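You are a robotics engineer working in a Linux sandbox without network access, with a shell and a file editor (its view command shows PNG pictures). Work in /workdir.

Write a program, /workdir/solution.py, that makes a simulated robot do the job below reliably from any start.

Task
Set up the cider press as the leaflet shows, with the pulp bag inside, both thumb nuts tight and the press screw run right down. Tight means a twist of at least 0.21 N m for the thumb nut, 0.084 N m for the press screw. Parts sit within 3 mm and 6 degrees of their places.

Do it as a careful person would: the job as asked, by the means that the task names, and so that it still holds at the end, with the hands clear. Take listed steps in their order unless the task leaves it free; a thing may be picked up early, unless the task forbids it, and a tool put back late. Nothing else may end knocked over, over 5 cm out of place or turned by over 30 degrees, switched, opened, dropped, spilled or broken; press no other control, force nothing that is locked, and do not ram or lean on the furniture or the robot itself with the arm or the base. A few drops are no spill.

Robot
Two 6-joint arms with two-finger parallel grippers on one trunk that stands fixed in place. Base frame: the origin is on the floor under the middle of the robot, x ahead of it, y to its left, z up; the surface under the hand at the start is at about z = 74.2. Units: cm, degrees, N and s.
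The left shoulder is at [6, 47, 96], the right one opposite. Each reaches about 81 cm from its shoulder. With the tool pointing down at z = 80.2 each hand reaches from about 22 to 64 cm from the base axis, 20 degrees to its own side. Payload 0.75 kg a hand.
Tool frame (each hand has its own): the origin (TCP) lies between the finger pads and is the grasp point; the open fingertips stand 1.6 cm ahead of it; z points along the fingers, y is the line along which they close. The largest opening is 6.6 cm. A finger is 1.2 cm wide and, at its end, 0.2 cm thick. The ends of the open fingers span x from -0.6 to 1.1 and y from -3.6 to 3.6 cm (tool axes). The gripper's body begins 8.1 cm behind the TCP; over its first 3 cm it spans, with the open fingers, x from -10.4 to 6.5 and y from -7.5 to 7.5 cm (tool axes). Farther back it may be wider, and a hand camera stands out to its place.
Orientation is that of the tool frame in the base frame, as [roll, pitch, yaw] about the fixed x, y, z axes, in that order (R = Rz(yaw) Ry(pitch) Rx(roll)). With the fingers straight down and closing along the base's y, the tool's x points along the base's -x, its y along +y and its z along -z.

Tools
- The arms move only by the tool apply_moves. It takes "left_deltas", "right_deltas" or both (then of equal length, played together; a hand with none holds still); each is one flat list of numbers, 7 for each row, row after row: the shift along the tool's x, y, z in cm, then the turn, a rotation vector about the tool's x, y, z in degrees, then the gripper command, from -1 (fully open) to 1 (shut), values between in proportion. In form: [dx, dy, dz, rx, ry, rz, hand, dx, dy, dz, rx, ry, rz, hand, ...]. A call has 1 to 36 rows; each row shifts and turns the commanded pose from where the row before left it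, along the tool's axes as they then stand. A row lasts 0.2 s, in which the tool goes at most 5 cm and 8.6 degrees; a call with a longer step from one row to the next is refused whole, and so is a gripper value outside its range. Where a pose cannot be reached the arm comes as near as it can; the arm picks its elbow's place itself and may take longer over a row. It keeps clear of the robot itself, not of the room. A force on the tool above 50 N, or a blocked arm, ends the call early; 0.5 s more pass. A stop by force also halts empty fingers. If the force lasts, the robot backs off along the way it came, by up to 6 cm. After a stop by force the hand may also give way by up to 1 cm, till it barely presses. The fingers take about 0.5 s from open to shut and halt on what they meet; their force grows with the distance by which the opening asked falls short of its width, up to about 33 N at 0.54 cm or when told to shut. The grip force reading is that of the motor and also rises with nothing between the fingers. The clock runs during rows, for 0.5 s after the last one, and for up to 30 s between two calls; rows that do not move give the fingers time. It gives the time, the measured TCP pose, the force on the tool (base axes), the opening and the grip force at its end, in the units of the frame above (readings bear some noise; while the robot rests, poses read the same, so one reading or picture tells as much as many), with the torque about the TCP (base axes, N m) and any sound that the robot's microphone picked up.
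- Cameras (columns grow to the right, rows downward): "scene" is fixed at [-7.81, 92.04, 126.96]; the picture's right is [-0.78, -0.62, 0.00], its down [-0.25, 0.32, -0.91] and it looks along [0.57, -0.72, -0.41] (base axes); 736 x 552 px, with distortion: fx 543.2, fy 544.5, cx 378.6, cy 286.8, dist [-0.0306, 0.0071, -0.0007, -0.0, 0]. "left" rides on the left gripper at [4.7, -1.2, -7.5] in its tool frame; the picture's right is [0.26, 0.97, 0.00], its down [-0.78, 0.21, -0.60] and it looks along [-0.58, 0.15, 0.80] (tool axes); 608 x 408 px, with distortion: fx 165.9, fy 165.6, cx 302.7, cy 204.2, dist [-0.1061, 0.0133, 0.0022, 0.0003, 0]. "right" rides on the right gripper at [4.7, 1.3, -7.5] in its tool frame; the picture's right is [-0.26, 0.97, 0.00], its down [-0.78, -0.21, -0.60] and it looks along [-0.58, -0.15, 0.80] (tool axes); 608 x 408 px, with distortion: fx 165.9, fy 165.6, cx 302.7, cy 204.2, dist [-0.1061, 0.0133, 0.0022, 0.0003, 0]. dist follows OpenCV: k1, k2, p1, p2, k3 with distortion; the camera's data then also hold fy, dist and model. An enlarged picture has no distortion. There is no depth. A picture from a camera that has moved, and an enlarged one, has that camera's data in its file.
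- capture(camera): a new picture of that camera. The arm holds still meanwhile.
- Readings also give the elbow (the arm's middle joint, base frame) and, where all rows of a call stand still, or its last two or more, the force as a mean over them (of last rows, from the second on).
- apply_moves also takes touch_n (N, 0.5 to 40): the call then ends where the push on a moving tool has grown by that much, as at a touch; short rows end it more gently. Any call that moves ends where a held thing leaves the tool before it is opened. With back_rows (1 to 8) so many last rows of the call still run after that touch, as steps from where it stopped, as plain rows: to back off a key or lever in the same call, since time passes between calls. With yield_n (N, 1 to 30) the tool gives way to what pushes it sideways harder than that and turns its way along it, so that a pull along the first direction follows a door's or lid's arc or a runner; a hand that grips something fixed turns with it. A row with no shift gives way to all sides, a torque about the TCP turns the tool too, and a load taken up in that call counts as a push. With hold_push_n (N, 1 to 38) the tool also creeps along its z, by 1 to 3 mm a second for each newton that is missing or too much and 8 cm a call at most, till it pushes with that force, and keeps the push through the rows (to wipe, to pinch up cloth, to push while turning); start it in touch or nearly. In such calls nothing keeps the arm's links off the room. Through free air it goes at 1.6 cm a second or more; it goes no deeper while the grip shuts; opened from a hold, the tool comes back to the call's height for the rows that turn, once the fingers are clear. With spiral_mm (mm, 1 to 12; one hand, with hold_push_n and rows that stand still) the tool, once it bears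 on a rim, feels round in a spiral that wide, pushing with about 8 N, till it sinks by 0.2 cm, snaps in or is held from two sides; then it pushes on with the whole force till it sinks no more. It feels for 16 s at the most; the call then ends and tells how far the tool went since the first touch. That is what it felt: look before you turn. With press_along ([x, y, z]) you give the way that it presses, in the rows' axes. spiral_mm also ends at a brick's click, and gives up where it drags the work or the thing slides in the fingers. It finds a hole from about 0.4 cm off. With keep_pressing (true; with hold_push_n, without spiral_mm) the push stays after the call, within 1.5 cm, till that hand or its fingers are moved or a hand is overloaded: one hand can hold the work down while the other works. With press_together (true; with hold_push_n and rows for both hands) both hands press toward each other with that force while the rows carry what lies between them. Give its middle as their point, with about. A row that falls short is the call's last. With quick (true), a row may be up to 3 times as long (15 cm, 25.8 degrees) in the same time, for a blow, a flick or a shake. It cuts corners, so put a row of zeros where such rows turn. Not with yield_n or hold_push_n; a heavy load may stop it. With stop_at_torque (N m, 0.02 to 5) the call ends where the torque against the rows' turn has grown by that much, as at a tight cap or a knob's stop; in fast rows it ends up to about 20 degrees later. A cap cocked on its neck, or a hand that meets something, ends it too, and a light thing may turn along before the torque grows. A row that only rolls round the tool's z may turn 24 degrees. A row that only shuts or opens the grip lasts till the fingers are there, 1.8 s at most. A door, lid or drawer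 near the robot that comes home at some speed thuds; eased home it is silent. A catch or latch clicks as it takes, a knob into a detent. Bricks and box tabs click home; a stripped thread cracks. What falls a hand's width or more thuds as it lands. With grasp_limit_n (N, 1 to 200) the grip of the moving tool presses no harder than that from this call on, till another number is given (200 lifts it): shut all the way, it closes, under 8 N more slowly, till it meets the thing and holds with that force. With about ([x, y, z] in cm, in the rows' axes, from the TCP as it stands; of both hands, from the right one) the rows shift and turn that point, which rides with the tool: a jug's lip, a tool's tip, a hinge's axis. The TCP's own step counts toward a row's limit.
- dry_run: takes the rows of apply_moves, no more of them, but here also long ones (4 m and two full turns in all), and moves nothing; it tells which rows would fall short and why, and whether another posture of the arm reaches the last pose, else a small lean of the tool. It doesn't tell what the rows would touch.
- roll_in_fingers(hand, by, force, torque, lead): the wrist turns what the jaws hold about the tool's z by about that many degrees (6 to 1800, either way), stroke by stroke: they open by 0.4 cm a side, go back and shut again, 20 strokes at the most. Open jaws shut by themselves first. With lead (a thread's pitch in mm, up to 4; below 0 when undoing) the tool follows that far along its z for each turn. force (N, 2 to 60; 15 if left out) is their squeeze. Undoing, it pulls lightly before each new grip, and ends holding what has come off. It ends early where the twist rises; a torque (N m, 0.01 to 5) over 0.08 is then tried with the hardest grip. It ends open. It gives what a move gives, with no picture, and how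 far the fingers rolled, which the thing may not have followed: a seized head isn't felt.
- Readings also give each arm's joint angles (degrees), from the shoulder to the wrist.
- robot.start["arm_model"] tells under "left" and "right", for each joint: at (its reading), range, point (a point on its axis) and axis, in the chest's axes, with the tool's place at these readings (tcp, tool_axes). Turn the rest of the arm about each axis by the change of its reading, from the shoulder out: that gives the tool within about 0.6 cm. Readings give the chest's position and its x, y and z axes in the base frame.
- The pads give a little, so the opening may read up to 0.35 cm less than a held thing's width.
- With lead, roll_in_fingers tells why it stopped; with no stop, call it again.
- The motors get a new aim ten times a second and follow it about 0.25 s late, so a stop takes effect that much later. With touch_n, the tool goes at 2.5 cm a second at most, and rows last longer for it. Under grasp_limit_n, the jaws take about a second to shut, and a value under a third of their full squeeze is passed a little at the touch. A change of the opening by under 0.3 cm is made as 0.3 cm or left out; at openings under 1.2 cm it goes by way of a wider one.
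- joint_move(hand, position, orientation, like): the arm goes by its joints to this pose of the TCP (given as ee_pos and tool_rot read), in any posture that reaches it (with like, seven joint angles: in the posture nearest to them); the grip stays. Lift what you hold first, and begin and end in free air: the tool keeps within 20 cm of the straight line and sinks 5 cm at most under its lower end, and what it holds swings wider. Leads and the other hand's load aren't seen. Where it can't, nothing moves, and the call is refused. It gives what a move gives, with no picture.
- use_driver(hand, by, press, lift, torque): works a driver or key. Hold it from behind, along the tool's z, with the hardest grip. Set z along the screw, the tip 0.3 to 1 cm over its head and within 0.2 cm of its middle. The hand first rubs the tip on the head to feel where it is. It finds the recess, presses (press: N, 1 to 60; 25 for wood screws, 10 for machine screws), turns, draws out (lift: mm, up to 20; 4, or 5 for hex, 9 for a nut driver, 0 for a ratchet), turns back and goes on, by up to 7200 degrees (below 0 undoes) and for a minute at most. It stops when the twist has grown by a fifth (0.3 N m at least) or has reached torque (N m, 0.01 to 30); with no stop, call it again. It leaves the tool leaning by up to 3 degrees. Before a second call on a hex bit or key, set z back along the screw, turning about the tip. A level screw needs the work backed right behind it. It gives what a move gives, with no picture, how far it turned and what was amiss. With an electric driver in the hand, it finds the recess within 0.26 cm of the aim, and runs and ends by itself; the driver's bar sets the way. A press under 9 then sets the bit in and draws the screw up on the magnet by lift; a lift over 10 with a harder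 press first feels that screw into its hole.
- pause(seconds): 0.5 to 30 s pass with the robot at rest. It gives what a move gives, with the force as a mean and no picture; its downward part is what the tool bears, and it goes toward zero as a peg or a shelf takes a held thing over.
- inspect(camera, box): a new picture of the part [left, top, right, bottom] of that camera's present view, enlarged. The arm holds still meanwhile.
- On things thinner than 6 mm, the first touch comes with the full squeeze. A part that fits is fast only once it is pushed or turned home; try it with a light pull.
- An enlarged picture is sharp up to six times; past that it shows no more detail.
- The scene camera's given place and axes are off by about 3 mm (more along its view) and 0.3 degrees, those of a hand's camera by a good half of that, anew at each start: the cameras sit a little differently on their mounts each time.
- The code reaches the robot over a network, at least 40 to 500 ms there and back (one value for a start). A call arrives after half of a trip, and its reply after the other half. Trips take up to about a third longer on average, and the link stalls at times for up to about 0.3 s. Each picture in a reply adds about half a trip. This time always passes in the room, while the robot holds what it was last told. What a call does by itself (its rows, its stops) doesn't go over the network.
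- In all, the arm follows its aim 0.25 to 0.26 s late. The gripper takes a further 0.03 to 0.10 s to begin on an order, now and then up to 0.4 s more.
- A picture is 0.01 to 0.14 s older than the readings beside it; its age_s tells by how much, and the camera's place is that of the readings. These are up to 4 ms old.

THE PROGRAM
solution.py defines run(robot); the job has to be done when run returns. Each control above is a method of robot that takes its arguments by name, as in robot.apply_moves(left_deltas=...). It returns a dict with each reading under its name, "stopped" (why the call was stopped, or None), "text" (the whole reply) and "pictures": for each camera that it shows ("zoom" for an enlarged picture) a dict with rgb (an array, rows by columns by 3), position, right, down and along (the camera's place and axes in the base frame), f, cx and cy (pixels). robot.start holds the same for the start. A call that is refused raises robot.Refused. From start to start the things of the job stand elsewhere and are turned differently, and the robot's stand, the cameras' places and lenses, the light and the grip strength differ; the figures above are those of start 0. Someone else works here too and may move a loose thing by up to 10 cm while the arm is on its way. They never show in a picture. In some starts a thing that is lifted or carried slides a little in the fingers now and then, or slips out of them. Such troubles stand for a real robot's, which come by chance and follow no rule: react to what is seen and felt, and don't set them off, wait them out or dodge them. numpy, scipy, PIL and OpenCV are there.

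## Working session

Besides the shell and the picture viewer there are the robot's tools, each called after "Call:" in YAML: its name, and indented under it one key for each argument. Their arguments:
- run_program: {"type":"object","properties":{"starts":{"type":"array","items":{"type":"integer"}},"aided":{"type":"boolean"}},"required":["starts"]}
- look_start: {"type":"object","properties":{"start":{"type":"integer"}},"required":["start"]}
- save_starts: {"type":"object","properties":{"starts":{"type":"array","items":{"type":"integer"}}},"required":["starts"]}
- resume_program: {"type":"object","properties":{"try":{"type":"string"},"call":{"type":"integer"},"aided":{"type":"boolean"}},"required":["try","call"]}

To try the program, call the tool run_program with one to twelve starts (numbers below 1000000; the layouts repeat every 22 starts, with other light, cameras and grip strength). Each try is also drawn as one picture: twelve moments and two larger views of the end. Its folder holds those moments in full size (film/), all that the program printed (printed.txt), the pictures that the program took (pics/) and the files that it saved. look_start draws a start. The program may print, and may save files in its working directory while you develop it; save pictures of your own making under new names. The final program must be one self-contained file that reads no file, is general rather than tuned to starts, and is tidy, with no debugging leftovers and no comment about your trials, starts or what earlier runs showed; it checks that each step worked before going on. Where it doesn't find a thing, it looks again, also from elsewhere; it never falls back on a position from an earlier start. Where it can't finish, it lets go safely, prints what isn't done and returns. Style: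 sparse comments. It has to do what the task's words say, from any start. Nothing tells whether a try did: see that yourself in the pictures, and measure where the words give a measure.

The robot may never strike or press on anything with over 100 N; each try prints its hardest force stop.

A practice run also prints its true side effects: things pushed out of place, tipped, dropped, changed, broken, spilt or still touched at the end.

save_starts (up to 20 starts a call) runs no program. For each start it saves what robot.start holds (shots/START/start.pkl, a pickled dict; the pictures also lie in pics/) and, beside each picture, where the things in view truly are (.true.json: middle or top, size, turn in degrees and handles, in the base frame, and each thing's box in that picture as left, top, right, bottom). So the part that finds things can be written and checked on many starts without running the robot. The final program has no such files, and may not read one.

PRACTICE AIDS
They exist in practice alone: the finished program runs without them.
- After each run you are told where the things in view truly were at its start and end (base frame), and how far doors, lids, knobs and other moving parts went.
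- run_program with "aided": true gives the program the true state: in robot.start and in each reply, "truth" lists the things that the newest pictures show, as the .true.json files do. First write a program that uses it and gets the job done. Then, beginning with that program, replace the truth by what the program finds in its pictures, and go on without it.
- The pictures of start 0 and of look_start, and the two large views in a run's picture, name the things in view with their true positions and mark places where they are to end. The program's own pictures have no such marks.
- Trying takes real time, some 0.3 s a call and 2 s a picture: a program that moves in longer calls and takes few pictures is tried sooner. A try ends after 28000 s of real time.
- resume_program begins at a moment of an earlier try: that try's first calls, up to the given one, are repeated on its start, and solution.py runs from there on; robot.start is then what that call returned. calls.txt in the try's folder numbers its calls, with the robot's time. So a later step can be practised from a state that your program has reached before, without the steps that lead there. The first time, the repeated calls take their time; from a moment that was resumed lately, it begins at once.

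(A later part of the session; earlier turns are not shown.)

```bash
cd /workdir; cat src/f_arm.py src/g_find.py
```

```text
# ---------------------------------------------------------------- arms

class Arm:
    """Joints, as read: waist, shoulder, elbow, forearm, wrist, roll. Poses are true ones, as far as known."""

    OFFSETS = [1.0, 0.7, 0.8, 2.5, 2.5, 5.0]
    FLEX = [0.04, 0.08, 0.08, 0.12, 0.16, 0.2]
    MOUNT = [0.17] * 3 + [0.2] * 3
    FOOT = [0.35] * 3 + [0.4, 0.4, 0]
    PLAY = np.array([0.2, 0.75, 0.45, 0.15, 0.25, 0.18])
    SAG = np.array([0, -0.45, 0.05, 0, 0, 0])
    GIVE = np.array([0.6, 0.12, 0.24, 0.6, 0.47, 0])

    def __init__(self, robot, belief, side):
        self.robot, self.belief, self.side = robot, belief, side
        model = robot.start["arm_model"][side]
        self.limits = np.delete(model["range"], 2, 0)
        shoulder, elbow, wrist = (np.array(model["point"][k]) for k in (1, 3, 5))
        self.shoulder = shoulder + robot.start["chest position"]
        self.links = norm(elbow - shoulder), norm(wrist - elbow), norm(model["tcp"] - wrist)
        self.bend = model["at"][3] - angle(elbow - shoulder, wrist - elbow)
        self.offsets, self.flex, self.mount, self.foot = map(belief.grow, (self.OFFSETS, self.FLEX, self.MOUNT, self.FOOT))
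        self.play = self.PLAY
        self.read(robot.start)
        self.command, self.way, self.grip, self.held = self.q + self.SAG, np.zeros(6), -1.0, 0.0
        self.wide = View(robot.start["pictures"][side])
        self.lens = inv(self.fk(self.q)) @ self.wide.T
        self.senses = np.sign((np.delete(model["axis"], 2, 0) * self.chain(self.q)[2]).sum(1))
        belief.arms.append(self)

    def chain(self, q):
        upper = rz(q[0]) @ turn([0, q[1] + self.bend, 0])
        fore = upper @ turn([0, q[2] - self.bend, 0]) @ rz(q[3])
        R = fore @ turn([0, q[4], 0]) @ rz(q[5])
        elbow = self.shoulder + self.links[0] * upper[:, 2]
        wrist = elbow + self.links[1] * fore[:, 2]
        return (frame(R, wrist + self.links[2] * R[:, 2]), np.array([self.shoulder] * 2 + [elbow] + [wrist] * 3),
                np.array([UP, upper[:, 1], upper[:, 1], fore[:, 2], fore[:, 1], R[:, 2]]))

    def fk(self, q):
        return self.chain(q)[0]

    def ik(self, T, flipped):
        a, b, c = self.links
        w = T[:3, 3] - c * T[:3, 2] - self.shoulder
        fold = np.arccos(np.clip((w @ w - a * a - b * b) / (2 * a * b), -1, 1))
        lean = angle(w, UP) - np.arctan2(b * np.sin(fold), a + b * np.cos(fold)) / RAD
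        R = (rz(heading(w)) @ turn([0, lean + fold / RAD, 0])).T @ T[:3, :3]
        sign = -1 if flipped else 1
        return np.array([heading(w), lean - self.bend, fold / RAD + self.bend,
                         heading(sign * R[:, 2]), sign * angle(R[:, 2], UP), heading(sign * R[2] * [-1, 1, 0])])

    def error(self):
        return self.belief.x[self.offsets] + self.belief.x[self.flex]

    def seat(self):
        return nudge(shift(*self.shoulder), self.belief.x[self.foot]) @ shift(*-self.shoulder)

    def joints_for(self, T, like=None):
        """Joint angles with the wrist bent the same way as in like, or else the way that leaves more room."""
        flips = (False, True) if like is None else [like[4] < 0]
        return max((wrap(self.ik(inv(self.seat()) @ T, flipped) - self.error()) for flipped in flips),
                   key=lambda q: min(self.room(q) - 10 * (q[4] < 0), 20) + 6 * (q[4] * self.q[4] > 0))

    def room(self, q, wrist=12):
        """Degrees to spare before a joint's end, the straight elbow or the straight wrist."""
        return min((q - self.limits[:, 0]).min(), (self.limits[:, 1] - q).min(), q[2] - self.bend - 16, abs(q[4]) - wrist)

    def pose(self, q=None):
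        return self.seat() @ self.fk((self.q if q is None else q) + self.error())

    def twist(self):
        _, points, hinges = self.chain(self.q + self.error())
        J = np.zeros((6, len(self.belief.x)))
        J[:, self.offsets] = J[:, self.flex] = np.c_[np.cross(points, hinges) * RAD, hinges].T
        J[:, self.foot] = twists(np.eye(3), self.shoulder)
        return J

    def camera(self):
        return self.pose() @ nudge(self.lens, self.belief.x[self.mount])

    def camera_twist(self):
        J = self.twist()
        J[:, self.mount] = twists(self.pose()[:3, :3], self.camera()[:3, 3])
        return J

    def read(self, reply):
        side = self.side
        R = Rotation.from_euler("xyz", reply[side + "_tool_rot"], degrees=True).as_matrix()
        self.q = self.ik(frame(R, reply[side + "_ee_pos"]), reply[side + "_joint angles"][5] < 0)
        self.opening, self.force = reply[side + "_opening"], np.array(reply[side + "_wrist_force"])
        self.torque = -float(R[:, 2] @ reply[side + "_moment"])

    def call(self, control, **arguments):
        before = self.q
        reply = getattr(self.robot, control)(**arguments)
        for arm in self.belief.arms:
            arm.read(reply)
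        self.belief.fade(self.flex, 0.99 * np.exp(-norm(self.q - before) / 60), self.FLEX)
        if reply["stopped"] or "out of reach" in reply["text"]:
            reply["stopped"] = reply["stopped"] or "out of reach"
            self.lose_command()
        for arm in self.belief.arms:
            for part in arm.load():
                if arm.grip > 0.99 and arm.opening < 0.6 * arm.held:
                    part.put(None, shift(z=-self.belief.table) @ part.pose(), np.zeros(6))
                    part.known = False
                    raise Dropped(f"the {part.name} slipped from the {arm.side} hand")
        return reply

    def picture(self, points=None, margin=0.0):
        """A picture, enlarged around the points if there are any."""
        if points is None:
            shot = self.robot.capture(camera=self.side)["pictures"][self.side]
        else:
            self.wide.T = self.camera()
            uv, size = self.wide.project(points), self.wide.size
            low, high = np.clip(uv.min(0) - margin, 0, size), np.clip(uv.max(0) + margin, 0, size)
            half = size / 2 * np.clip(((high - low) / size).max(), 0.17, 1)
            middle = np.clip((low + high) / 2, half, size - half)
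            box = [int(v) for v in np.r_[middle - half, middle + half]]
            shot = self.robot.inspect(camera=self.side, box=box)["pictures"]["zoom"]
        view = View(shot)
        self.q = self.ik(view.T @ inv(self.lens), self.q[4] < 0)
        view.T = self.camera()
        return view

    def rows(self, command):
        A, B = self.fk(self.command), self.fk(command)
        step = inv(A) @ B
        n = int(max(norm(step[:3, 3]) / 4.8, norm(turn_of(step[:3, :3])) / 8.3)) + 1
        if n > 1:
            return [v for c in np.linspace(self.command, command, n + 1)[1:] for v in self.rows(c)]
        self.command = command
        return [float(v) for v in (*step[:3, 3], *turn_of(step[:3, :3]), self.grip)]

    def follow(self, path, free=True, **options):
        """Runs through joint angles, each command leading by the joint's friction."""
        for k in range(1, len(path)):
            if path[k][4] * path[0][4] < 0:
                return self.follow(path[:k]) or self.flip(path[k]) or self.follow(path[k:])
        rows, held, first = [], self.q.copy(), self.way.copy()
        for q in path:
            moves = np.abs(q - held) > np.where((q - held) * self.way > 0, 0, 0.06)
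            way = np.where(moves, np.sign(q - held), self.way)
            turns = way != self.way
            if (self.play * turns).max() > 0.3 and norm(q - held) < 2:
                rows += self.rows(np.where(turns, held + self.SAG + 0.8 * way * self.play, self.command))
            self.way, held = way, np.where(moves, q, held)
            rows += self.rows(np.where(moves, q + self.SAG + way * self.play, self.command))
        start, reply = self.q, None
        for k in range(0, len(rows), 7 * 36):
            reply = self.call("apply_moves", **{self.side + "_deltas": rows[k:k + 7 * 36]}, **options)
            if reply["stopped"]:
                return reply["stopped"]
        if free:
            travel = np.abs(self.q - start)
            over = np.clip((self.q - held) * self.way, -0.3, 0.3) * (first * self.way < 0) * (travel < 8)
            self.play = np.clip(self.play - 0.05 * over, 0.6 * self.PLAY, 1.7 * self.PLAY)
            lead = np.clip(self.command - self.q - self.SAG, -self.play, self.play)
            lead = np.where((self.q - start) * self.way > 0.3, self.way * self.play, lead)
            self.command = self.command + np.minimum(0.6 + travel / 20, 1) * (self.q + self.SAG + lead - self.command)
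        return None

    def flip(self, q):
        """Bends the wrist the other way; rows cannot lead it through its straight position."""
        T, self.command = self.fk(q + self.SAG), q + self.SAG
        return self.call("joint_move", hand=self.side, position=T[:3, 3].tolist(), like=np.insert(q * self.senses, 2, 0).tolist(),
                         orientation=Rotation.from_matrix(T[:3, :3]).as_euler("xyz", degrees=True).tolist())["stopped"]

    def lose_command(self):
        self.command, self.way = self.q + self.SAG, np.zeros(6)

    def eased(self, length):
        """Shares of a way that takes this many rows at full speed, with a soft start and end."""
        length *= 1 + 1.5 * any(part.heavy for part in self.load())
        n = int(np.ceil(length + min(2.5 * np.sqrt(length), 2.5)))
        speed = np.minimum(np.minimum(np.arange(1, n + 1) / 2, np.arange(n, 0, -1) / 3.5), 1)
        return np.cumsum(speed) / speed.sum()

    def line(self, T, speed=3.0, start=None):
        start = self.q if start is None else start
        A = self.pose(start)
        d = gap(A, T)
        return [self.joints_for(nudge(A, t * d), start) for t in self.eased(max(norm(d[:3]), norm(d[3:]) / 2, 1e-3) / speed)]

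    def arc(self, q, start=None):
        start = self.q if start is None else start
        if start[4] * q[4] < 0:
            a, b = (start + np.clip((abs(start[4]) + side) / abs(q[4] - start[4]), 0, 1) * (q - start) for side in (-9, 9))
            return self.arc(a, start) + [b] + self.arc(q, b)
        poses = [self.fk(start + t * (q - start)) for t in np.linspace(0, 1, 6)]
        steps = np.array([gap(A, B) for A, B in zip(poses, poses[1:])])
        length = 5 * max(np.linalg.norm(steps[:, :3], axis=1).max() / 4, np.linalg.norm(steps[:, 3:], axis=1).max() / 7.5)
        return [start + t * (q - start) for t in self.eased(max(length, 1e-3))]

    def glide(self, T, speed=3.0, **options):
        path = self.line(T, speed)
        if np.abs(np.diff([self.q] + path, axis=0)).max() > 60:
            raise Trouble(f"the {self.side} wrist cannot follow")
        return self.follow(path, **options)

    def pulling(self, T, force):
        """The joint angles to ask for so that the hand stands at T while it exerts this force."""
        q = self.joints_for(T)
        tool, points, hinges = self.chain(q)
        return q + self.GIVE * (np.cross(tool[:3, 3] - points, force) * hinges).sum(1) / 100

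    def off(self, T):
        d = gap(self.pose(), T)
        return norm(d[:3]) + 0.1 * norm(d[3:])

    def fingers(self, opening, squeeze=200):
        self.grip = float(np.clip(1 - opening / 3.3, -1, 1))
        self.call("apply_moves", **{self.side + "_deltas": [0] * 6 + [self.grip]}, grasp_limit_n=squeeze)

    def roll(self, to, step=23.5, **options):
        """Turns the last joint alone; tells whether it was stopped."""
        by = to - self.command[5]
        n = int(abs(by) / step) + 1
        self.command, self.way[5] = np.r_[self.command[:5], to], np.sign(by)
        rows = [0, 0, 0, 0, 0, float(by / n), self.grip] * n
        return bool(self.call("apply_moves", **{self.side + "_deltas": rows}, **options)["stopped"])

    def spare(self, T):
        return self.room(self.joints_for(T))

    def stretch(self, point):
        """Centimetres to spare with the hand straight down at this point."""
        return 0.962 * sum(self.links[:2]) - norm(point + self.links[2] * UP - self.shoulder)

    def within(self, T):
        """The pose, drawn toward the shoulder as far as it takes to reach it."""
        inward = unit(flat(self.shoulder - T[:3, 3]))
        for _ in range(25):
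            if self.joints_for(T)[2] - self.bend > 20:
                break
            T = moved(T, inward)
        return T

    def aimed(self, point, tilt, swerve=0.0, roll=0.0):
        """The hand's axes for pointing down at a point, tilted away from the shoulder."""
        return rz(heading(point - self.shoulder) + swerve) @ turn([0, 180 - tilt, 0]) @ rz(swerve + roll)

    def lookout(self, point, distance, tilt=0.0, swerve=0.0, roll=0.0):
        """A pose within reach from which the camera sees the point along the fingers."""
        for more in range(0, 50, 5):
            R = self.aimed(point, tilt + more, swerve, roll)
            T = frame(R, point - distance * R[:, 2] - R @ self.lens[:3, 3])
            if self.spare(T) > 5:
                break
        return self.within(T)

    def load(self):
        return [part for part in self.belief.known if part.parent is self]

    def jaws(self):
        return finger_solids(self.opening + 0.14 * (self.grip > 0.99))

    def shape(self, opening=None):
        """Points of the hand and, unless an opening is given, of what it holds; in its own frame."""
        spread = [0, (self.opening if opening is None else opening) / 2, 0]
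        return np.concatenate([FINGER_CLOUD + spread, (FINGER_CLOUD + spread) * [1, -1, 1], BODY_CLOUD]
                              + [part.body(part.local()) for part in self.load() if opening is None])

    def distance(self, P):
        T, points, hinges = self.chain(self.q + self.error())
        P = at(inv(self.seat()), P)
        along = np.clip((P - points[2]) @ hinges[3], 0, self.links[1])
        forearm = np.linalg.norm(P - points[2] - along[:, None] * hinges[3], axis=1).min() - 4
        local = at(inv(T), P)
        return min(forearm, *(solid.distance(local).min() for solid in self.jaws() + BODY))


# ---------------------------------------------------------------- finding things

# Mean and spread of log brightness, log red/green and log green/blue, against the table's colour.
COLOURS = {NOTHING: ([-0.1, 0, 0], [0.3, 0.025, 0.05]), DARK: ([-1.4, -0.38, 0.13], [0.6, 0.13, 0.1]),
           RED: ([-0.75, 0.65, 0.05], [0.4, 0.2, 0.2]), WOOD: ([-0.7, 0.19, 0.3], [0.4, 0.08, 0.13]),
           CLOTH: ([-0.3, 0.05, 0.2], [0.25, 0.05, 0.1]), RACK: ([-1.4, 0.21, 0.14], [0.5, 0.08, 0.13]),
           BRASS: ([-0.5, 0.19, 0.85], [0.45, 0.12, 0.35]), STEEL: ([-0.25, -0.06, -0.09], [0.45, 0.05, 0.07]),
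           UNKNOWN: ([-1, 0, 0], [1.2, 0.3, 0.3])}
BENCH = np.array([[18.0, -60.0], [82.0, 68.0]])


def cells(P):
    """Where points lie on a chart of the table, 1 cm a cell."""
    return tuple(np.moveaxis(np.clip(np.round(P[..., :2]).astype(int) + [0, 70], 0, [99, 149]), -1, 0))


class Sight:
    """A view with what fills it: the open table, known things or the hands."""

    def __init__(self, arm, view):
        self.view, self.table, self.q, self.placed = view, arm.belief.table, arm.q, arm.belief.placed(arm)
        grid = np.mgrid[2:view.size[1]:5, 2:view.size[0]:5][::-1].transpose(1, 2, 0)
        uv = grid.reshape(-1, 2)
        self.rays, self.open = view.rays(uv), np.ones(grid.shape[:2], np.float32)
        self.cover(self.placed)
        ground = view.on_level(uv, self.table)[:, :2]
        bare = (self.open.ravel() > 0) & np.all((ground > BENCH[0] + 8) & (ground < BENCH[1] - 8), 1)
        self.soft = cv2.blur(view.rgb, (3, 3))
        rgb = self.soft[uv[:, 1], uv[:, 0]][bare if bare.sum() > 50 else slice(None)] + 4.0
        rgb = rgb[rgb.sum(1) >= 0.7 * np.percentile(rgb.sum(1), 80)]
        burnt, self.white = rgb.max(1) > 254, np.median(rgb, 0)
        if 20 < (~burnt).sum() < burnt.sum():
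            self.white = unit(np.median(rgb[~burnt], 0)) * norm(self.white) * (0.85 + 0.3 * burnt.mean())

    def cover(self, placed):
        self.open *= first_hit(placed, self.view.T[:3, 3], self.rays)[2].reshape(self.open.shape) < 0

    def open_at(self, P, uv):
        ahead = (P - self.view.T[:3, 3]) @ self.view.T[:3, 2] > 8
        return ahead & (self.view.sample(self.open, (uv - 2) / 5) > 0.99)

    def table_votes(self, P):
        """1 where these points look like the bare table, -1 where they don't, 0 where they aren't seen."""
        uv = self.view.project(P)
        light = self.view.sample(self.soft, uv).sum(-1) > 0.55 * self.white.sum()
        return self.open_at(P, uv) * np.where(light, 1, -1)

    def evidence(self, uv):
        """For each material, how likely it is that these pixels show it."""
        r, g, b = np.moveaxis(np.log((self.view.sample(self.soft, uv) + 4.0) / self.white), -1, 0)
        colour = np.stack([(r + g + b) / 3, r - g, g - b], -1).astype(np.float32)
        odds = {material: (1 + (((colour - np.float32(mean)) / np.float32(spread)) ** 2).sum(-1) / 6) ** -4.5 / np.prod(spread)
                for material, (mean, spread) in COLOURS.items()}
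        total = sum(odds.values())
        return {material: np.float32(o / total) for material, o in odds.items()}

    def odds(self, materials):
        """Half-size maps of how far the known things are and, from -1 to 1, of each material against theirs."""
        uv = np.mgrid[0:self.view.size[1]:2, 0:self.view.size[0]:2][::-1].transpose(1, 2, 0)
        far, known, _ = (a.reshape(uv.shape[:2]) for a in first_hit(self.placed, self.view.T[:3, 3], self.view.rays(uv)))
        evidence = self.evidence(uv)
        rival = evidence[UNKNOWN] + sum(e * (known == m) for m, e in evidence.items())
        return np.float32(np.dstack([np.minimum(far, 200)] + [(evidence[m] - rival) / (evidence[m] + rival) for m in materials]))

    def likeness(self, arm, parts):
        """How well the colours agree with the parts standing where they are believed to."""
        uv = self.view.project(np.concatenate([part.body() for part in parts]))
        uv = uv[self.view.inside(uv)]
        if len(uv) < 10:
            return 0.0
        _, material, owner = first_hit(arm.belief.placed(arm), self.view.T[:3, 3], self.view.rays(uv))
        evidence, own = self.evidence(uv), np.isin(owner, [arm.belief.known.index(part) for part in parts])
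        hits = [evidence[m][own & (material == m)] for m in set(material[own]) & set(COLOURS) - {UNKNOWN}]
        return float(np.concatenate(hits).mean()) if hits else 0.0

    def candidates(self, part, zone, count=3):
        """The best poses for the part, by its outline and colours in the picture redrawn from above."""
        scale = part.belief.scale
        z, density = self.table + part.level * scale, 3.0
        rest = part.rests()[0]
        size = np.linalg.norm(part.body(rest)[:, :2], axis=1).max() + 1.5
        xs, ys = (np.arange(zone[0][k] - size, zone[1][k] + size, 1 / density) for k in (0, 1))
        P = np.stack([*np.meshgrid(xs, ys), np.full((len(ys), len(xs)), z)], -1)
        uv = self.view.project(P)
        clear = np.float32(self.open_at(P, uv))
        chart = View(dict(rgb=self.view.sample(self.view.rgb, uv), f=400 * density, cx=len(xs) // 2, cy=len(ys) // 2,
                          right=[1, 0, 0], down=[0, 1, 0], along=UP, position=[0, 0, -400]))
        evidence = {m: e * clear for m, e in self.evidence(uv).items()}
        clear = cv2.erode(clear, np.ones((3, 3)))
        edges, faces = self.template(part, rest, size)
        reach = int(size * density) + 1
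        best, best_yaw = np.zeros((2, len(ys) - 2 * reach, len(xs) - 2 * reach), np.float32)
        for yaw in np.arange(0, (part.period or 1) if rest[2, 2] > 0.9 else 360, min(90 / size, 10)):
            R = rz(yaw)[:2, :2]
            marks = [(p, chart.edge_map(round((way + yaw) / 22.5), sign, 1, clear), 1 / len(edges)) for p, way, sign in edges]
            score = np.zeros_like(best)
            for p, image, weight in marks + [(p, evidence[material], weight) for p, material, weight in faces]:
                u, v = np.round(R @ p * density).astype(int) + reach
                score += np.float32(weight) * image[v:v + best.shape[0], u:u + best.shape[1]]
            best_yaw[score > best], best = yaw, np.maximum(score, best)
        found = []
        for _ in range(count):
            _, score, _, (u, v) = cv2.minMaxLoc(best)
            found.append((score, frame(rz(best_yaw[v, u]), [xs[u + reach], ys[v + reach], 0]) @ rest))
            cv2.circle(best, (u, v), int(0.6 * size * density), 0, -1)
        return found

    @staticmethod
    def template(part, rest, size):
        """Edges (place, direction, sign) and faces (place, material, weight) of the part seen from above."""
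        scale = part.belief.scale
        placed, eye = [(part.solids, rest, scale)], np.array([0, 0, 400.0])
        above = View(dict(rgb=np.zeros((300, 300, 3), np.uint8), f=3200, cx=150, cy=150,
                          right=[1, 0, 0], down=[0, -1, 0], along=-UP, position=eye))
        trace = Trace(above, placed, 0, 3)
        P = at(rest, trace.p * scale)
        level = np.flatnonzero(np.abs(P[:, 2] - part.level * scale) < 1.5)
        edges = [(P[i, :2], -heading(trace.normal[i]), int(trace.sign[i])) for i in level[::len(level) // 60 + 1]]
        P = np.random.default_rng(0).uniform(-size, size, (3000, 3)) * [1, 1, 0]
        P = P[np.linalg.norm(P, axis=1) < size]
        far, material, owner = first_hit(placed, eye, (P - eye) / 400)
        on = np.flatnonzero(np.isin(material, list(COLOURS)) & (np.abs(400 - far - part.level * scale) < 3.5))[:60]
        away = np.linalg.norm(P[:, None] - P[owner >= 0][:400], axis=2).min(1)
        around = np.flatnonzero((owner < 0) & (away > 0.8) & (away < 2.2))[:30]
        main = np.bincount(material[on]).argmax()
        return edges, ([(P[i, :2], material[i], 1 / len(on)) for i in on]
                       + [(P[i, :2], main, -0.7 / len(around)) for i in around])


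class Silhouettes:
    """Rates poses of a part by how much of its colours it covers, in several sights of a zone of the table."""

    def __init__(self, part, sights, top, zone, height, step):
        materials = list(dict.fromkeys(solid.material for solid in part.solids))
        points, self.normals, kinds = skin(part.solids, 130)
        self.part, self.middle, self.random = part, part.body(np.eye(4)).mean(0), np.random.default_rng(0)
        self.points, kinds = points * part.belief.scale - self.middle, np.equal.outer(kinds, materials)
        self.weights = 4 * kinds / (kinds.sum(0) + 1) ** 0.5 / (kinds.sum(0) ** 0.5).sum()
        self.maps = [(sight, sight.odds(materials)) for sight in sights]
        P = np.stack(np.meshgrid(*(np.arange(*ends, step) for ends in (*zone.T, (0.3, height))), indexing="ij"), -1)
        haze = sum(self.odds(sight, maps, P)[..., 0] for sight, maps in self.maps)
        haze[cv2.dilate(top, np.ones((5, 5)))[cells(P)] == 0] = -np.inf
        self.seeds = P.reshape(-1, 3)[np.argsort(haze, None)[-1500:]]

    @staticmethod
    def odds(sight, maps, P):
        P = P + sight.table * UP
        seen = View.sample(maps, sight.view.project(P) / 2)
        return np.where(seen[..., :1] > np.linalg.norm(P - sight.view.T[:3, 3], axis=-1, keepdims=True), seen[..., 1:], -0.1)

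    def scores(self, R, p):
        P, N, covered = self.points @ R.transpose(0, 2, 1) + p[:, None], self.normals @ R.transpose(0, 2, 1), 0
        for sight, maps in self.maps:
            back = sight.view.T[:3, 3] - sight.table * UP - P
            facing = np.maximum((N * back).sum(-1), 0) / np.linalg.norm(back, axis=-1)
            covered += (facing * (self.odds(sight, maps, P) * self.weights).sum(-1)).sum(1) / len(self.maps)
        low = P[..., 2].min(1)
        return covered + 0.5 * np.minimum(low + 0.3, 0) - 0.005 * low

    def score(self, T):
        return self.scores(T[None, :3, :3], at(T, [self.middle]))[0]

    def likely_poses(self, rest, leaning):
        """The two unlike poses that rate best: resting thus on the table, or leaning from that on anything."""
        part, random, free = self.part, self.random, np.array([1, 1, leaning, leaning, leaning, 1])
        R = (Rotation.from_rotvec(random.normal(0, 0.5 * leaning, (4000, 3)))
             * Rotation.from_rotvec(random.uniform(0, 2 * np.pi, (4000, 1)) * UP)).as_matrix() @ rest[:3, :3]
        p = random.choice(self.seeds, 4000) - np.einsum("nij,nj->ni", R, random.choice(self.points[self.weights[:, 0] > 0], 4000))
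        if not leaning:
            p[:, 2] = at(rest, self.middle)[2]
        best = self.scores(R, p)
        for size, kept in zip(*np.geomspace((1.2, 300), (0.12, 30), 50 + 80 * leaning).T):
            order = np.argsort(-best)[:int(kept)]
            R, p, best = R[order], p[order], best[order]
            d = random.normal(0, size, (len(p), 6)) * free * (random.random((len(p), 6)) < 0.6)
            turned, shifted = Rotation.from_rotvec(0.3 * d[:, 3:]).as_matrix() @ R, p + d[:, :3]
            new = self.scores(turned, shifted)
            R[new > best], p[new > best], best = turned[new > best], shifted[new > best], np.maximum(new, best)
        found = []
        for k in np.argsort(-best):
            T = frame(R[k], p[k] - R[k] @ self.middle)
            if len(found) < 2 and all(max(part.distance([P], E) for P in part.body(T)[::3]) > 0.4 for _, E in found):
                found.append((best[k], T))
        return found

    def guesses(self):
        """Poses over the table for a part that may have fallen; the likeliest first."""
        found = sorted((c for how in product(self.part.rests(), (0, 1)) for c in self.likely_poses(*how)), key=lambda c: -c[0])
        log("guesses", [round(float(s), 2) for s, _ in found])
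        return [T for score, T in found if score > max(0.6 * found[0][0], 0)]
```

```bash
cd /workdir; cat src/h_bench.py
```

```text
# ---------------------------------------------------------------- moving, looking and handling

ON_TABLE = np.array([0.7, 0.7, 0.2, 0.4, 0.4, 4.0])
IN_HAND = np.array([0.15, 0.06, 0.15, 1.0, 1.5, 1.0])
ANYHOW = np.array([0.5, 0.5, 0.4, 7.0, 7.0, 7.0])
NUDGED = np.array([0.5, 0.5, 0.03, 0.05, 0.05, 2.0])
JOGGED = np.array([0.08, 0.08, 0.05, 0.03, 0.03, 0.4])
SEATED = np.array([0.08, 0.08, 0.08, 0.4, 0.4, 1.0])
ASKEW = np.array([0.25, 0.25, 0.3, 2.5, 2.5, 0.0])


def downward(p, tilt=0.0, way=0.0):
    return frame(rz(way) @ turn([0, 180 - tilt, 0]), p)


def about(limit, step):
    return sorted(range(-limit, limit + 1, step), key=abs)


def distances(P):
    chart = np.ones((100, 150), np.uint8)
    chart[cells(P)] = 0
    return cv2.distanceTransform(chart, cv2.DIST_L2, 5)


def right_of(y):
    return np.mgrid[0:100, -70:y, 0:1].reshape(3, -1).T


class Bench:
    def __init__(self, robot):
        self.belief = belief = Belief(74.2)
        self.left, self.right = Arm(robot, belief, "left"), Arm(robot, belief, "right")
        self.base = Part(belief, "base", base_solids(), 4.4, 180)
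        self.rack = Part(belief, "rack", rack_solids(), 2.0, 180)
        self.staves = [Part(belief, "stave", stave_solids(), STAVE_LENGTH, 180, two_ended=True) for _ in SLOTS]
        self.hoop = Part(belief, "hoop", hoop_solids(), HOOP_HEIGHT)
        self.bag = Part(belief, "bag", bag_solids(), 9.6, heavy=True)
        self.plate = Part(belief, "plate", plate_solids(), 0.8)
        self.beam = Part(belief, "beam", beam_solids(), BEAM_HEIGHT, 180)
        self.nuts = [Part(belief, "nut", nut_solids(), NUT_HEIGHT, two_ended=True) for _ in range(2)]
        self.screw = Part(belief, "screw", screw_solids(), 1.3, 180)
        self.holder = Part(belief, "holder", holder_solids(), 3.73, 90)
        self.top, self.back, self.surveys = None, np.inf, 0

    table = property(lambda self: self.belief.table)
    scale = property(lambda self: self.belief.scale)

    def other(self, arm):
        return self.left if arm is self.right else self.right

    def aboard(self, carrier):
        return [part for part in self.belief.known if part.parent is carrier]

    def clearance(self, arm, T, ignore=(), opening=None, sweep=(0,)):
        P = at(T, arm.shape(opening))
        P = np.concatenate([P + d for d in sweep])
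        things = [part for part in self.belief.known if part.parent is not arm] + [self.other(arm)]
        x, y, z = P.T
        leaflet = np.maximum(self.back + 0.55 * (z - self.table) - x, 14 - y) + 1
        deck, shoulders = np.maximum(x - 18.2, z - 83.4), np.hypot(x - 6, np.abs(y) - 47) - 8
        return min(np.min([z - self.table + 0.55, x - 3, leaflet, deck, shoulders]),
                   *(thing.distance(P) for thing in things if thing not in ignore))

    def merit(self, arm, T, ignore=(), opening=None):
        """0 for a pose with room to come and go, falling below -10 for one that is out of reach or touches something."""
        q = arm.joints_for(T)
        spare = arm.room(q)
        if spare < 0:
            return spare - 100
        clear = self.clearance(arm, T, ignore, opening, (0, 3 * UP, 8 * UP, -5 * T[:3, 2]))
        return 20 * min(clear - 0.5, 0) + min(clear - 2, 0) + min(spare - 20, 0) / 10 - abs(q[5]) / 150

    def way_up(self, arm, T):
        """The step, a centimetre high, by which the hand best rises from T."""
        def clear(way):
            return min(self.clearance(arm, T, sweep=[k * way for k in (3, 6, 9, 13)]), 2.5) - norm(flat(way))

        return UP if clear(UP) > 2 else max([UP, *(UP + circle(0.4, 8))], key=clear)

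    def routes(self, arm, ends, like):
        """Ways up, across and down: first the direct ones, from the lowest on, then those that swerve."""
        (start, _, _), (T, _, _) = ends
        low, high = sorted((start[2, 3], T[2, 3]))
        for aside in (None, *circle(8, 6)):
            for level in (*np.arange(low, high - 3, 7), *(high + np.array([0, 4, 8, 12, 17, 23]))):
                A, B = (arm.within(moved(E, (level - E[2, 3]) * up)) if level > E[2, 3] else E for E, _, up in ends)
                path = [arm.q] + (arm.line(A) if norm(A[:3, 3] - start[:3, 3]) > 0.5 else [])
                q = arm.joints_for(B, like)
                if aside is not None:
                    middle = (path[-1] + q) / 2
                    path += arm.arc(arm.joints_for(arm.within(moved(arm.pose(middle), aside)), middle), path[-1])
                path += arm.arc(q, path[-1])
                path += arm.line(T, start=q) if norm(B[:3, 3] - T[:3, 3]) > 0.5 else []
                if all(np.abs(a - b).max() < 30 or a[4] * b[4] < 0 for a, b in zip(path, path[1:])):
                    yield 0.01 * max(level - high, 0) + 0.3 * (aside is not None), path

    def travel(self, arm, T, like=None):
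        """Goes to T by the lowest way that keeps clear of everything."""
        ends = [(E, self.clearance(arm, E), self.way_up(arm, E)) for E in (arm.pose(), T)]
        best = (-0.85, None)
        for cost, path in self.routes(arm, ends, arm.joints_for(T, like)) if ends[1][1] > 0 else ():
            rooms = [arm.room(q, wrist=-90) for q in path]
            worst = min(0, min(rooms) - min(2, rooms[0], rooms[-1]))
            for pose in map(arm.pose, path[1:]):
                if worst - cost <= best[0]:
                    break
                wanted = min(3.0, *(0.8 * clear - 0.2 + norm((pose - E)[:3, 3] * [0.35, 0.35, 0.1]) for E, clear, _ in ends))
                worst = min(worst, (self.clearance(arm, pose) - wanted) / max(wanted, 0.5))
            best = max(best, (worst - cost, path), key=lambda choice: choice[0])
            if worst >= 0 and best[1] is path or cost >= 0.3 > -best[0]:
                break
        if best[1] is None:
            raise Trouble(f"no clear way for the {arm.side} arm")
        if best[0] < -0.3: log("tight way", best[0])
        if arm.follow(best[1][1:]):
            raise Trouble(f"the {arm.side} arm was stopped")

    def park(self, arm, aside=35):
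        T = downward([26, aside * np.sign(arm.shoulder[1]), self.table + 34], 0, -90 * (aside < 35))
        if arm.off(T) > 3:
            self.travel(arm, T)

    def calibrate(self):
        """Finds the base and learns each arm's errors from a round of looks at it."""
        belief, base = self.belief, self.base
        self.park(self.right)
        for arm, side in ((self.left, 1), (self.right, -1)):
            self.travel(arm, downward([36, 3 + 6 * side, 106], 28, -12 * side))
            if not base.known:
                self.find_base(arm)
            spread, views = belief.P.copy(), []
            for distance, tilt, swerve, roll in ((42, 30, 0, 0), (36, 28, 0, 25), (34, 30, 30, 65), (34, 30, -30, 10),
                                                 (32, 20, -20, -50), (32, 15, 0, -95), (34, 42, 15, -20)):
                self.travel(arm, arm.lookout(base.point(z=5), distance, tilt, swerve * side, roll * side))
                views.append((arm.picture(at(base.pose(), circle(11, 8, 4)), 12), arm.q))
                belief.best_fit(arm, views[-1][0], [base], arm.offsets, about(8 * (len(views) < 3), 4))
            belief.P, shares = spread, []
            for view, arm.q in views:
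                belief.fade(arm.flex, 0.4, arm.FLEX)
                shares.append(belief.observe(arm, view, [base])[base])
            if np.median(shares) < 0.6:
                raise Trouble("the base does not show clearly")
            self.park(arm)

    def find_base(self, arm):
        for _ in range(3):
            sight = Sight(arm, arm.picture())
            score, T = sight.candidates(self.base, BENCH, 1)[0]
            if score > 0.7:
                self.base.put(None, T, [3, 3, 0.01, 0.05, 0.05, 6])
                if self.belief.best_fit(arm, sight.view, [self.base], self.base.slot, range(0, 180, 12)) > 0.6:
                    return
            self.base.known = False
            self.travel(arm, moved(arm.pose(), [0, 14 if arm.pose()[1, 3] < 12 else -26, 0]))
        raise Trouble("the base is not to be seen")

    def survey(self):
        """Wide pictures of the whole table, each time from other places."""
        sights, jog = [], 4 * bool(self.surveys) * bearing(130 * self.surveys)
        self.surveys += 1
        for arm, side in ((self.right, -1), (self.left, 1)):
            self.park(self.other(arm))
            for x, y, tilt in ((32, 10, 8), (50, 16, 38), (52, 36, 38), (31, 40, 6)):
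                self.travel(arm, arm.within(downward(jog + [x, y * side, self.table + 31], tilt)))
                sights.append(Sight(arm, arm.picture()))
        return sights

    def scout(self, point):
        """The arm that is to look at this point, with the other one out of its way."""
        arm = self.left if point[1] > -6 else self.right
        if self.other(arm).pose()[1, 3] * np.sign(arm.shoulder[1]) > -28:
            self.park(self.other(arm))
        return arm

    def viewpoint(self, arm, part):
        middle = part.body().mean(0)
        size = np.linalg.norm(part.body() - middle, axis=1).max()
        poses = [arm.lookout(middle, 17 + 1.2 * size + back, tilt, swerve)
                 for back in (0, 6, 12) for tilt, swerve in ((12, 0), (22, 50), (22, -50))]
        seen = [np.mean(first_hit(self.belief.placed(arm)[:-2], at(T, arm.lens[:3, 3]), part.body() - at(T, arm.lens[:3, 3]))[2]
                        == self.belief.known.index(part)) for T in poses]
        merits = [self.merit(arm, T) + 4 * share - 0.1 * k for k, (T, share) in enumerate(zip(poses, seen))]
        return poses[int(np.argmax(merits))]

    def confirm(self, arm, part, T):
        """Looks closely at where the part seems to lie, and keeps it there if it does."""
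        belief = self.belief
        self.lay(part, T)
        viewpoint, part.known = self.viewpoint(arm, part), False
        if self.merit(arm, viewpoint) < -8:
            return False
        self.travel(arm, viewpoint)
        x, P, part.known = belief.x.copy(), belief.P.copy(), True
        view = arm.picture(part.body(), 16)
        share = belief.best_fit(arm, view, [part], part.slot, about(90, 6) if part is self.base else about(8 * (part.period > 0), 4))
        view.T = arm.camera()
        likeness = min(Sight(arm, view).likeness(arm, parts) for parts in [[part]] + [self.aboard(part)] * (part is self.rack) if parts)
        log("confirm", part.name, part.point(), share, likeness)
        if share < 0.45 or share + 2 * min(likeness, 0.25) < 1:
            belief.x, belief.P, part.known = x, P, False
        return part.known

    def lay(self, part, T):
        """Takes the part to lie at T on the table."""
        if part is self.screw or not any(np.allclose(T[2], rest[2], atol=0.01) for rest in part.rests()):
            part.put(None, T, ANYHOW)
        else:
            part.put(None, T, ON_TABLE * [1, 1, 1, 1, 1, part.period > 0 or abs(T[2, 2]) < 0.9])

    def pick_out(self, part, sights, zone=BENCH):
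        """Tries the likeliest places for the part in the sights."""
        found = sorted((c for sight in sights for c in sight.candidates(part, zone)), key=lambda c: -c[0])
        tried = []
        for score, T in found:
            on_table = self.top[cells(T[:3, 3] + circle(np.ptp(part.points[:, 0]) / 2 + 4, 24))].mean() > 0.4
            if score > 0.6 and on_table and len(tried) < 7 and all(norm(T[:3, 3] - p) > 2.5 for p in tried):
                tried.append(T[:3, 3])
                log("candidate", part.name, score)
                if self.confirm(self.scout(T[:3, 3]), part, T):
                    for sight in sights:
                        sight.cover([(part.solids, part.pose(), self.scale)])
                    return True
        return False

    def trial(self, arm, part, T, sights):
        """Fits the part to all the sights from T on; gives the shares of its edges and colours that agree."""
        belief, q, results = self.belief, arm.q, []
        self.lay(part, T)
        for sight in sights + sights[:1]:
            arm.q = sight.q
            belief.fade(arm.flex, 0.5, arm.FLEX)
            share = belief.observe(arm, sight.view, [part], 0.35)[part]
            results.append((share, sight.likeness(arm, [part, *self.aboard(part)])))
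        arm.q = q
        log("trial", part.name, part.body().mean(0), part.pose()[2, :3], np.round(results, 2).T.tolist())
        return np.mean(sorted(results[1:])[-3:], 0)

    def identify(self, arm, part, sights, middle, hints=()):
        """Puts the part at the pose near this point that agrees best with the sights, if any does."""
        belief, zone = self.belief, middle[:2] + [[-20, -20], [20, 20]]
        haze = part not in (self.base, self.rack) and Silhouettes(part, sights, self.top, zone, middle[2] - self.table + 17, 0.5)
        poses = [moved(T, -self.table * UP) for T in hints] + (haze.guesses() if haze else [])
        if part not in self.staves:
            poses += [sight.candidates(part, zone, 1)[0][1] for sight in sights]
        x, P = belief.x, belief.P
        best = (-np.inf, x, P, part.parent, part.start, False)
        for k, T in enumerate(poses):
            belief.x, belief.P = x.copy(), P.copy()
            share, likeness = self.trial(arm, part, T, sights)
            fill, hinted = haze and haze.score(part.local()), k < len(hints)
            score = share + likeness + 0.5 * max(fill, 0) + 0.08 * hinted + 0.1 * (part.pose()[2, 2] > 0.9)
            log("score", score, fill)
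            if share > 0.45 and (likeness > 0.25 and (hinted or fill >= 0) or share > 0.8) and score > best[0]:
                best = (score, belief.x, belief.P, None, part.start, True)
        _, belief.x, belief.P, part.parent, part.start, part.known = best
        log("search", part.name, best[0], part.body().mean(0), part.pose()[2, :3])

    def search(self, part, middle, hints=()):
        """Looks from several sides for the part near this point; tells whether it is found."""
        arm, sights = self.scout(middle), []
        if not arm.load():
            arm.grip = -1.0
        for tilt, swerve in ((8, 0), (32, 75), (38, 0), (32, -75)):
            poses = [arm.lookout(middle, distance, tilt, swerve, -0.6 * swerve) for distance in (32, 38, 44)]
            T = next((T for T in poses if self.clearance(arm, T) > 3 and arm.spare(T) > 3), None)
            if T is not None:
                self.travel(arm, T)
                sights.append(Sight(arm, arm.picture(middle + circle(16, 8))))
        if sights:
            self.identify(arm, part, sights, middle, hints)
        return part.known

    def find_again(self, part, hints=()):
        """Looks for a part that is not where it was: around that place and on top of the press, then all over the table."""
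        low, top, hints = (self.table + 2) * UP, self.base.point(z=POST_TOP), [part.pose(), *hints]
        places = [flat(part.body().mean(0)) + low]
        if norm(flat(places[0] - top)) < 20 and part is not self.base:
            places.insert(part.parent is not self.base or part.point()[2] < self.table + 10, top)
        if any(self.search(part, place, hints) for place in places):
            return
        sights, tried = self.survey(), []
        if part not in self.staves and self.pick_out(part, sights):
            return
        for T in Silhouettes(part, sights, self.top, BENCH, 9, 0.7).guesses() if part not in (self.base, self.rack) else ():
            middle = flat(part.body(T).mean(0)) + low
            if len(tried) < 3 and all(norm(middle - p) > 8 for p in tried):
                tried.append(middle)
                if self.search(part, middle):
                    return
        raise Trouble(f"the {part.name} is not to be found")

    def find_kit(self):
        sights = self.survey()
        P = np.mgrid[0:100, -70:80, 0:1][..., 0].transpose(1, 2, 0) + self.table * UP
        self.top = np.uint8(cv2.blur(np.float32(sum(sight.table_votes(P) for sight in sights)), (3, 3)) > 0)
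        for stave, slot in zip(self.staves, SLOTS):
            stave.put(self.rack, stave.sized(slot), [0.08, 0.08, 0.05, 1.0, 1.0, 1.5])
        for part in (self.beam, self.plate, self.hoop, self.bag, *self.nuts, self.rack, self.screw):
            if not part.known and not self.pick_out(part, sights):
                raise Trouble(f"the {part.name} is not to be found")
        self.pick_out(self.holder, sights, self.screw.point()[:2] + [[-18, -18], [18, 18]])
        self.chart_table(self.top)
        self.park(self.right)

    def chart_table(self, light):
        """Charts the free table: light, of a piece with where the kit lies, and short of the leaflet behind it."""
        known = np.concatenate([part.body()[:, 1::-1] for part in self.belief.known]) + [70, 0]
        outline = cv2.convexHull(np.int32(known.round()))
        self.back = max(part.body()[:, 0].max() for part in (self.hoop, self.bag, self.plate)) + 2
        light[int(self.back):, 84:] = 0
        light = cv2.morphologyEx(cv2.fillConvexPoly(light, outline, 1), cv2.MORPH_OPEN, np.ones((7, 7)))
        pieces = cv2.connectedComponents(light)[1]
        self.top = cv2.fillConvexPoly(np.uint8(pieces == pieces[cells(self.base.point())]), outline, 1)

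    def inland(self):
        """A chart of how far it is to the edge of the free table."""
        return cv2.distanceTransform(self.top, cv2.DIST_L2, 5)
```

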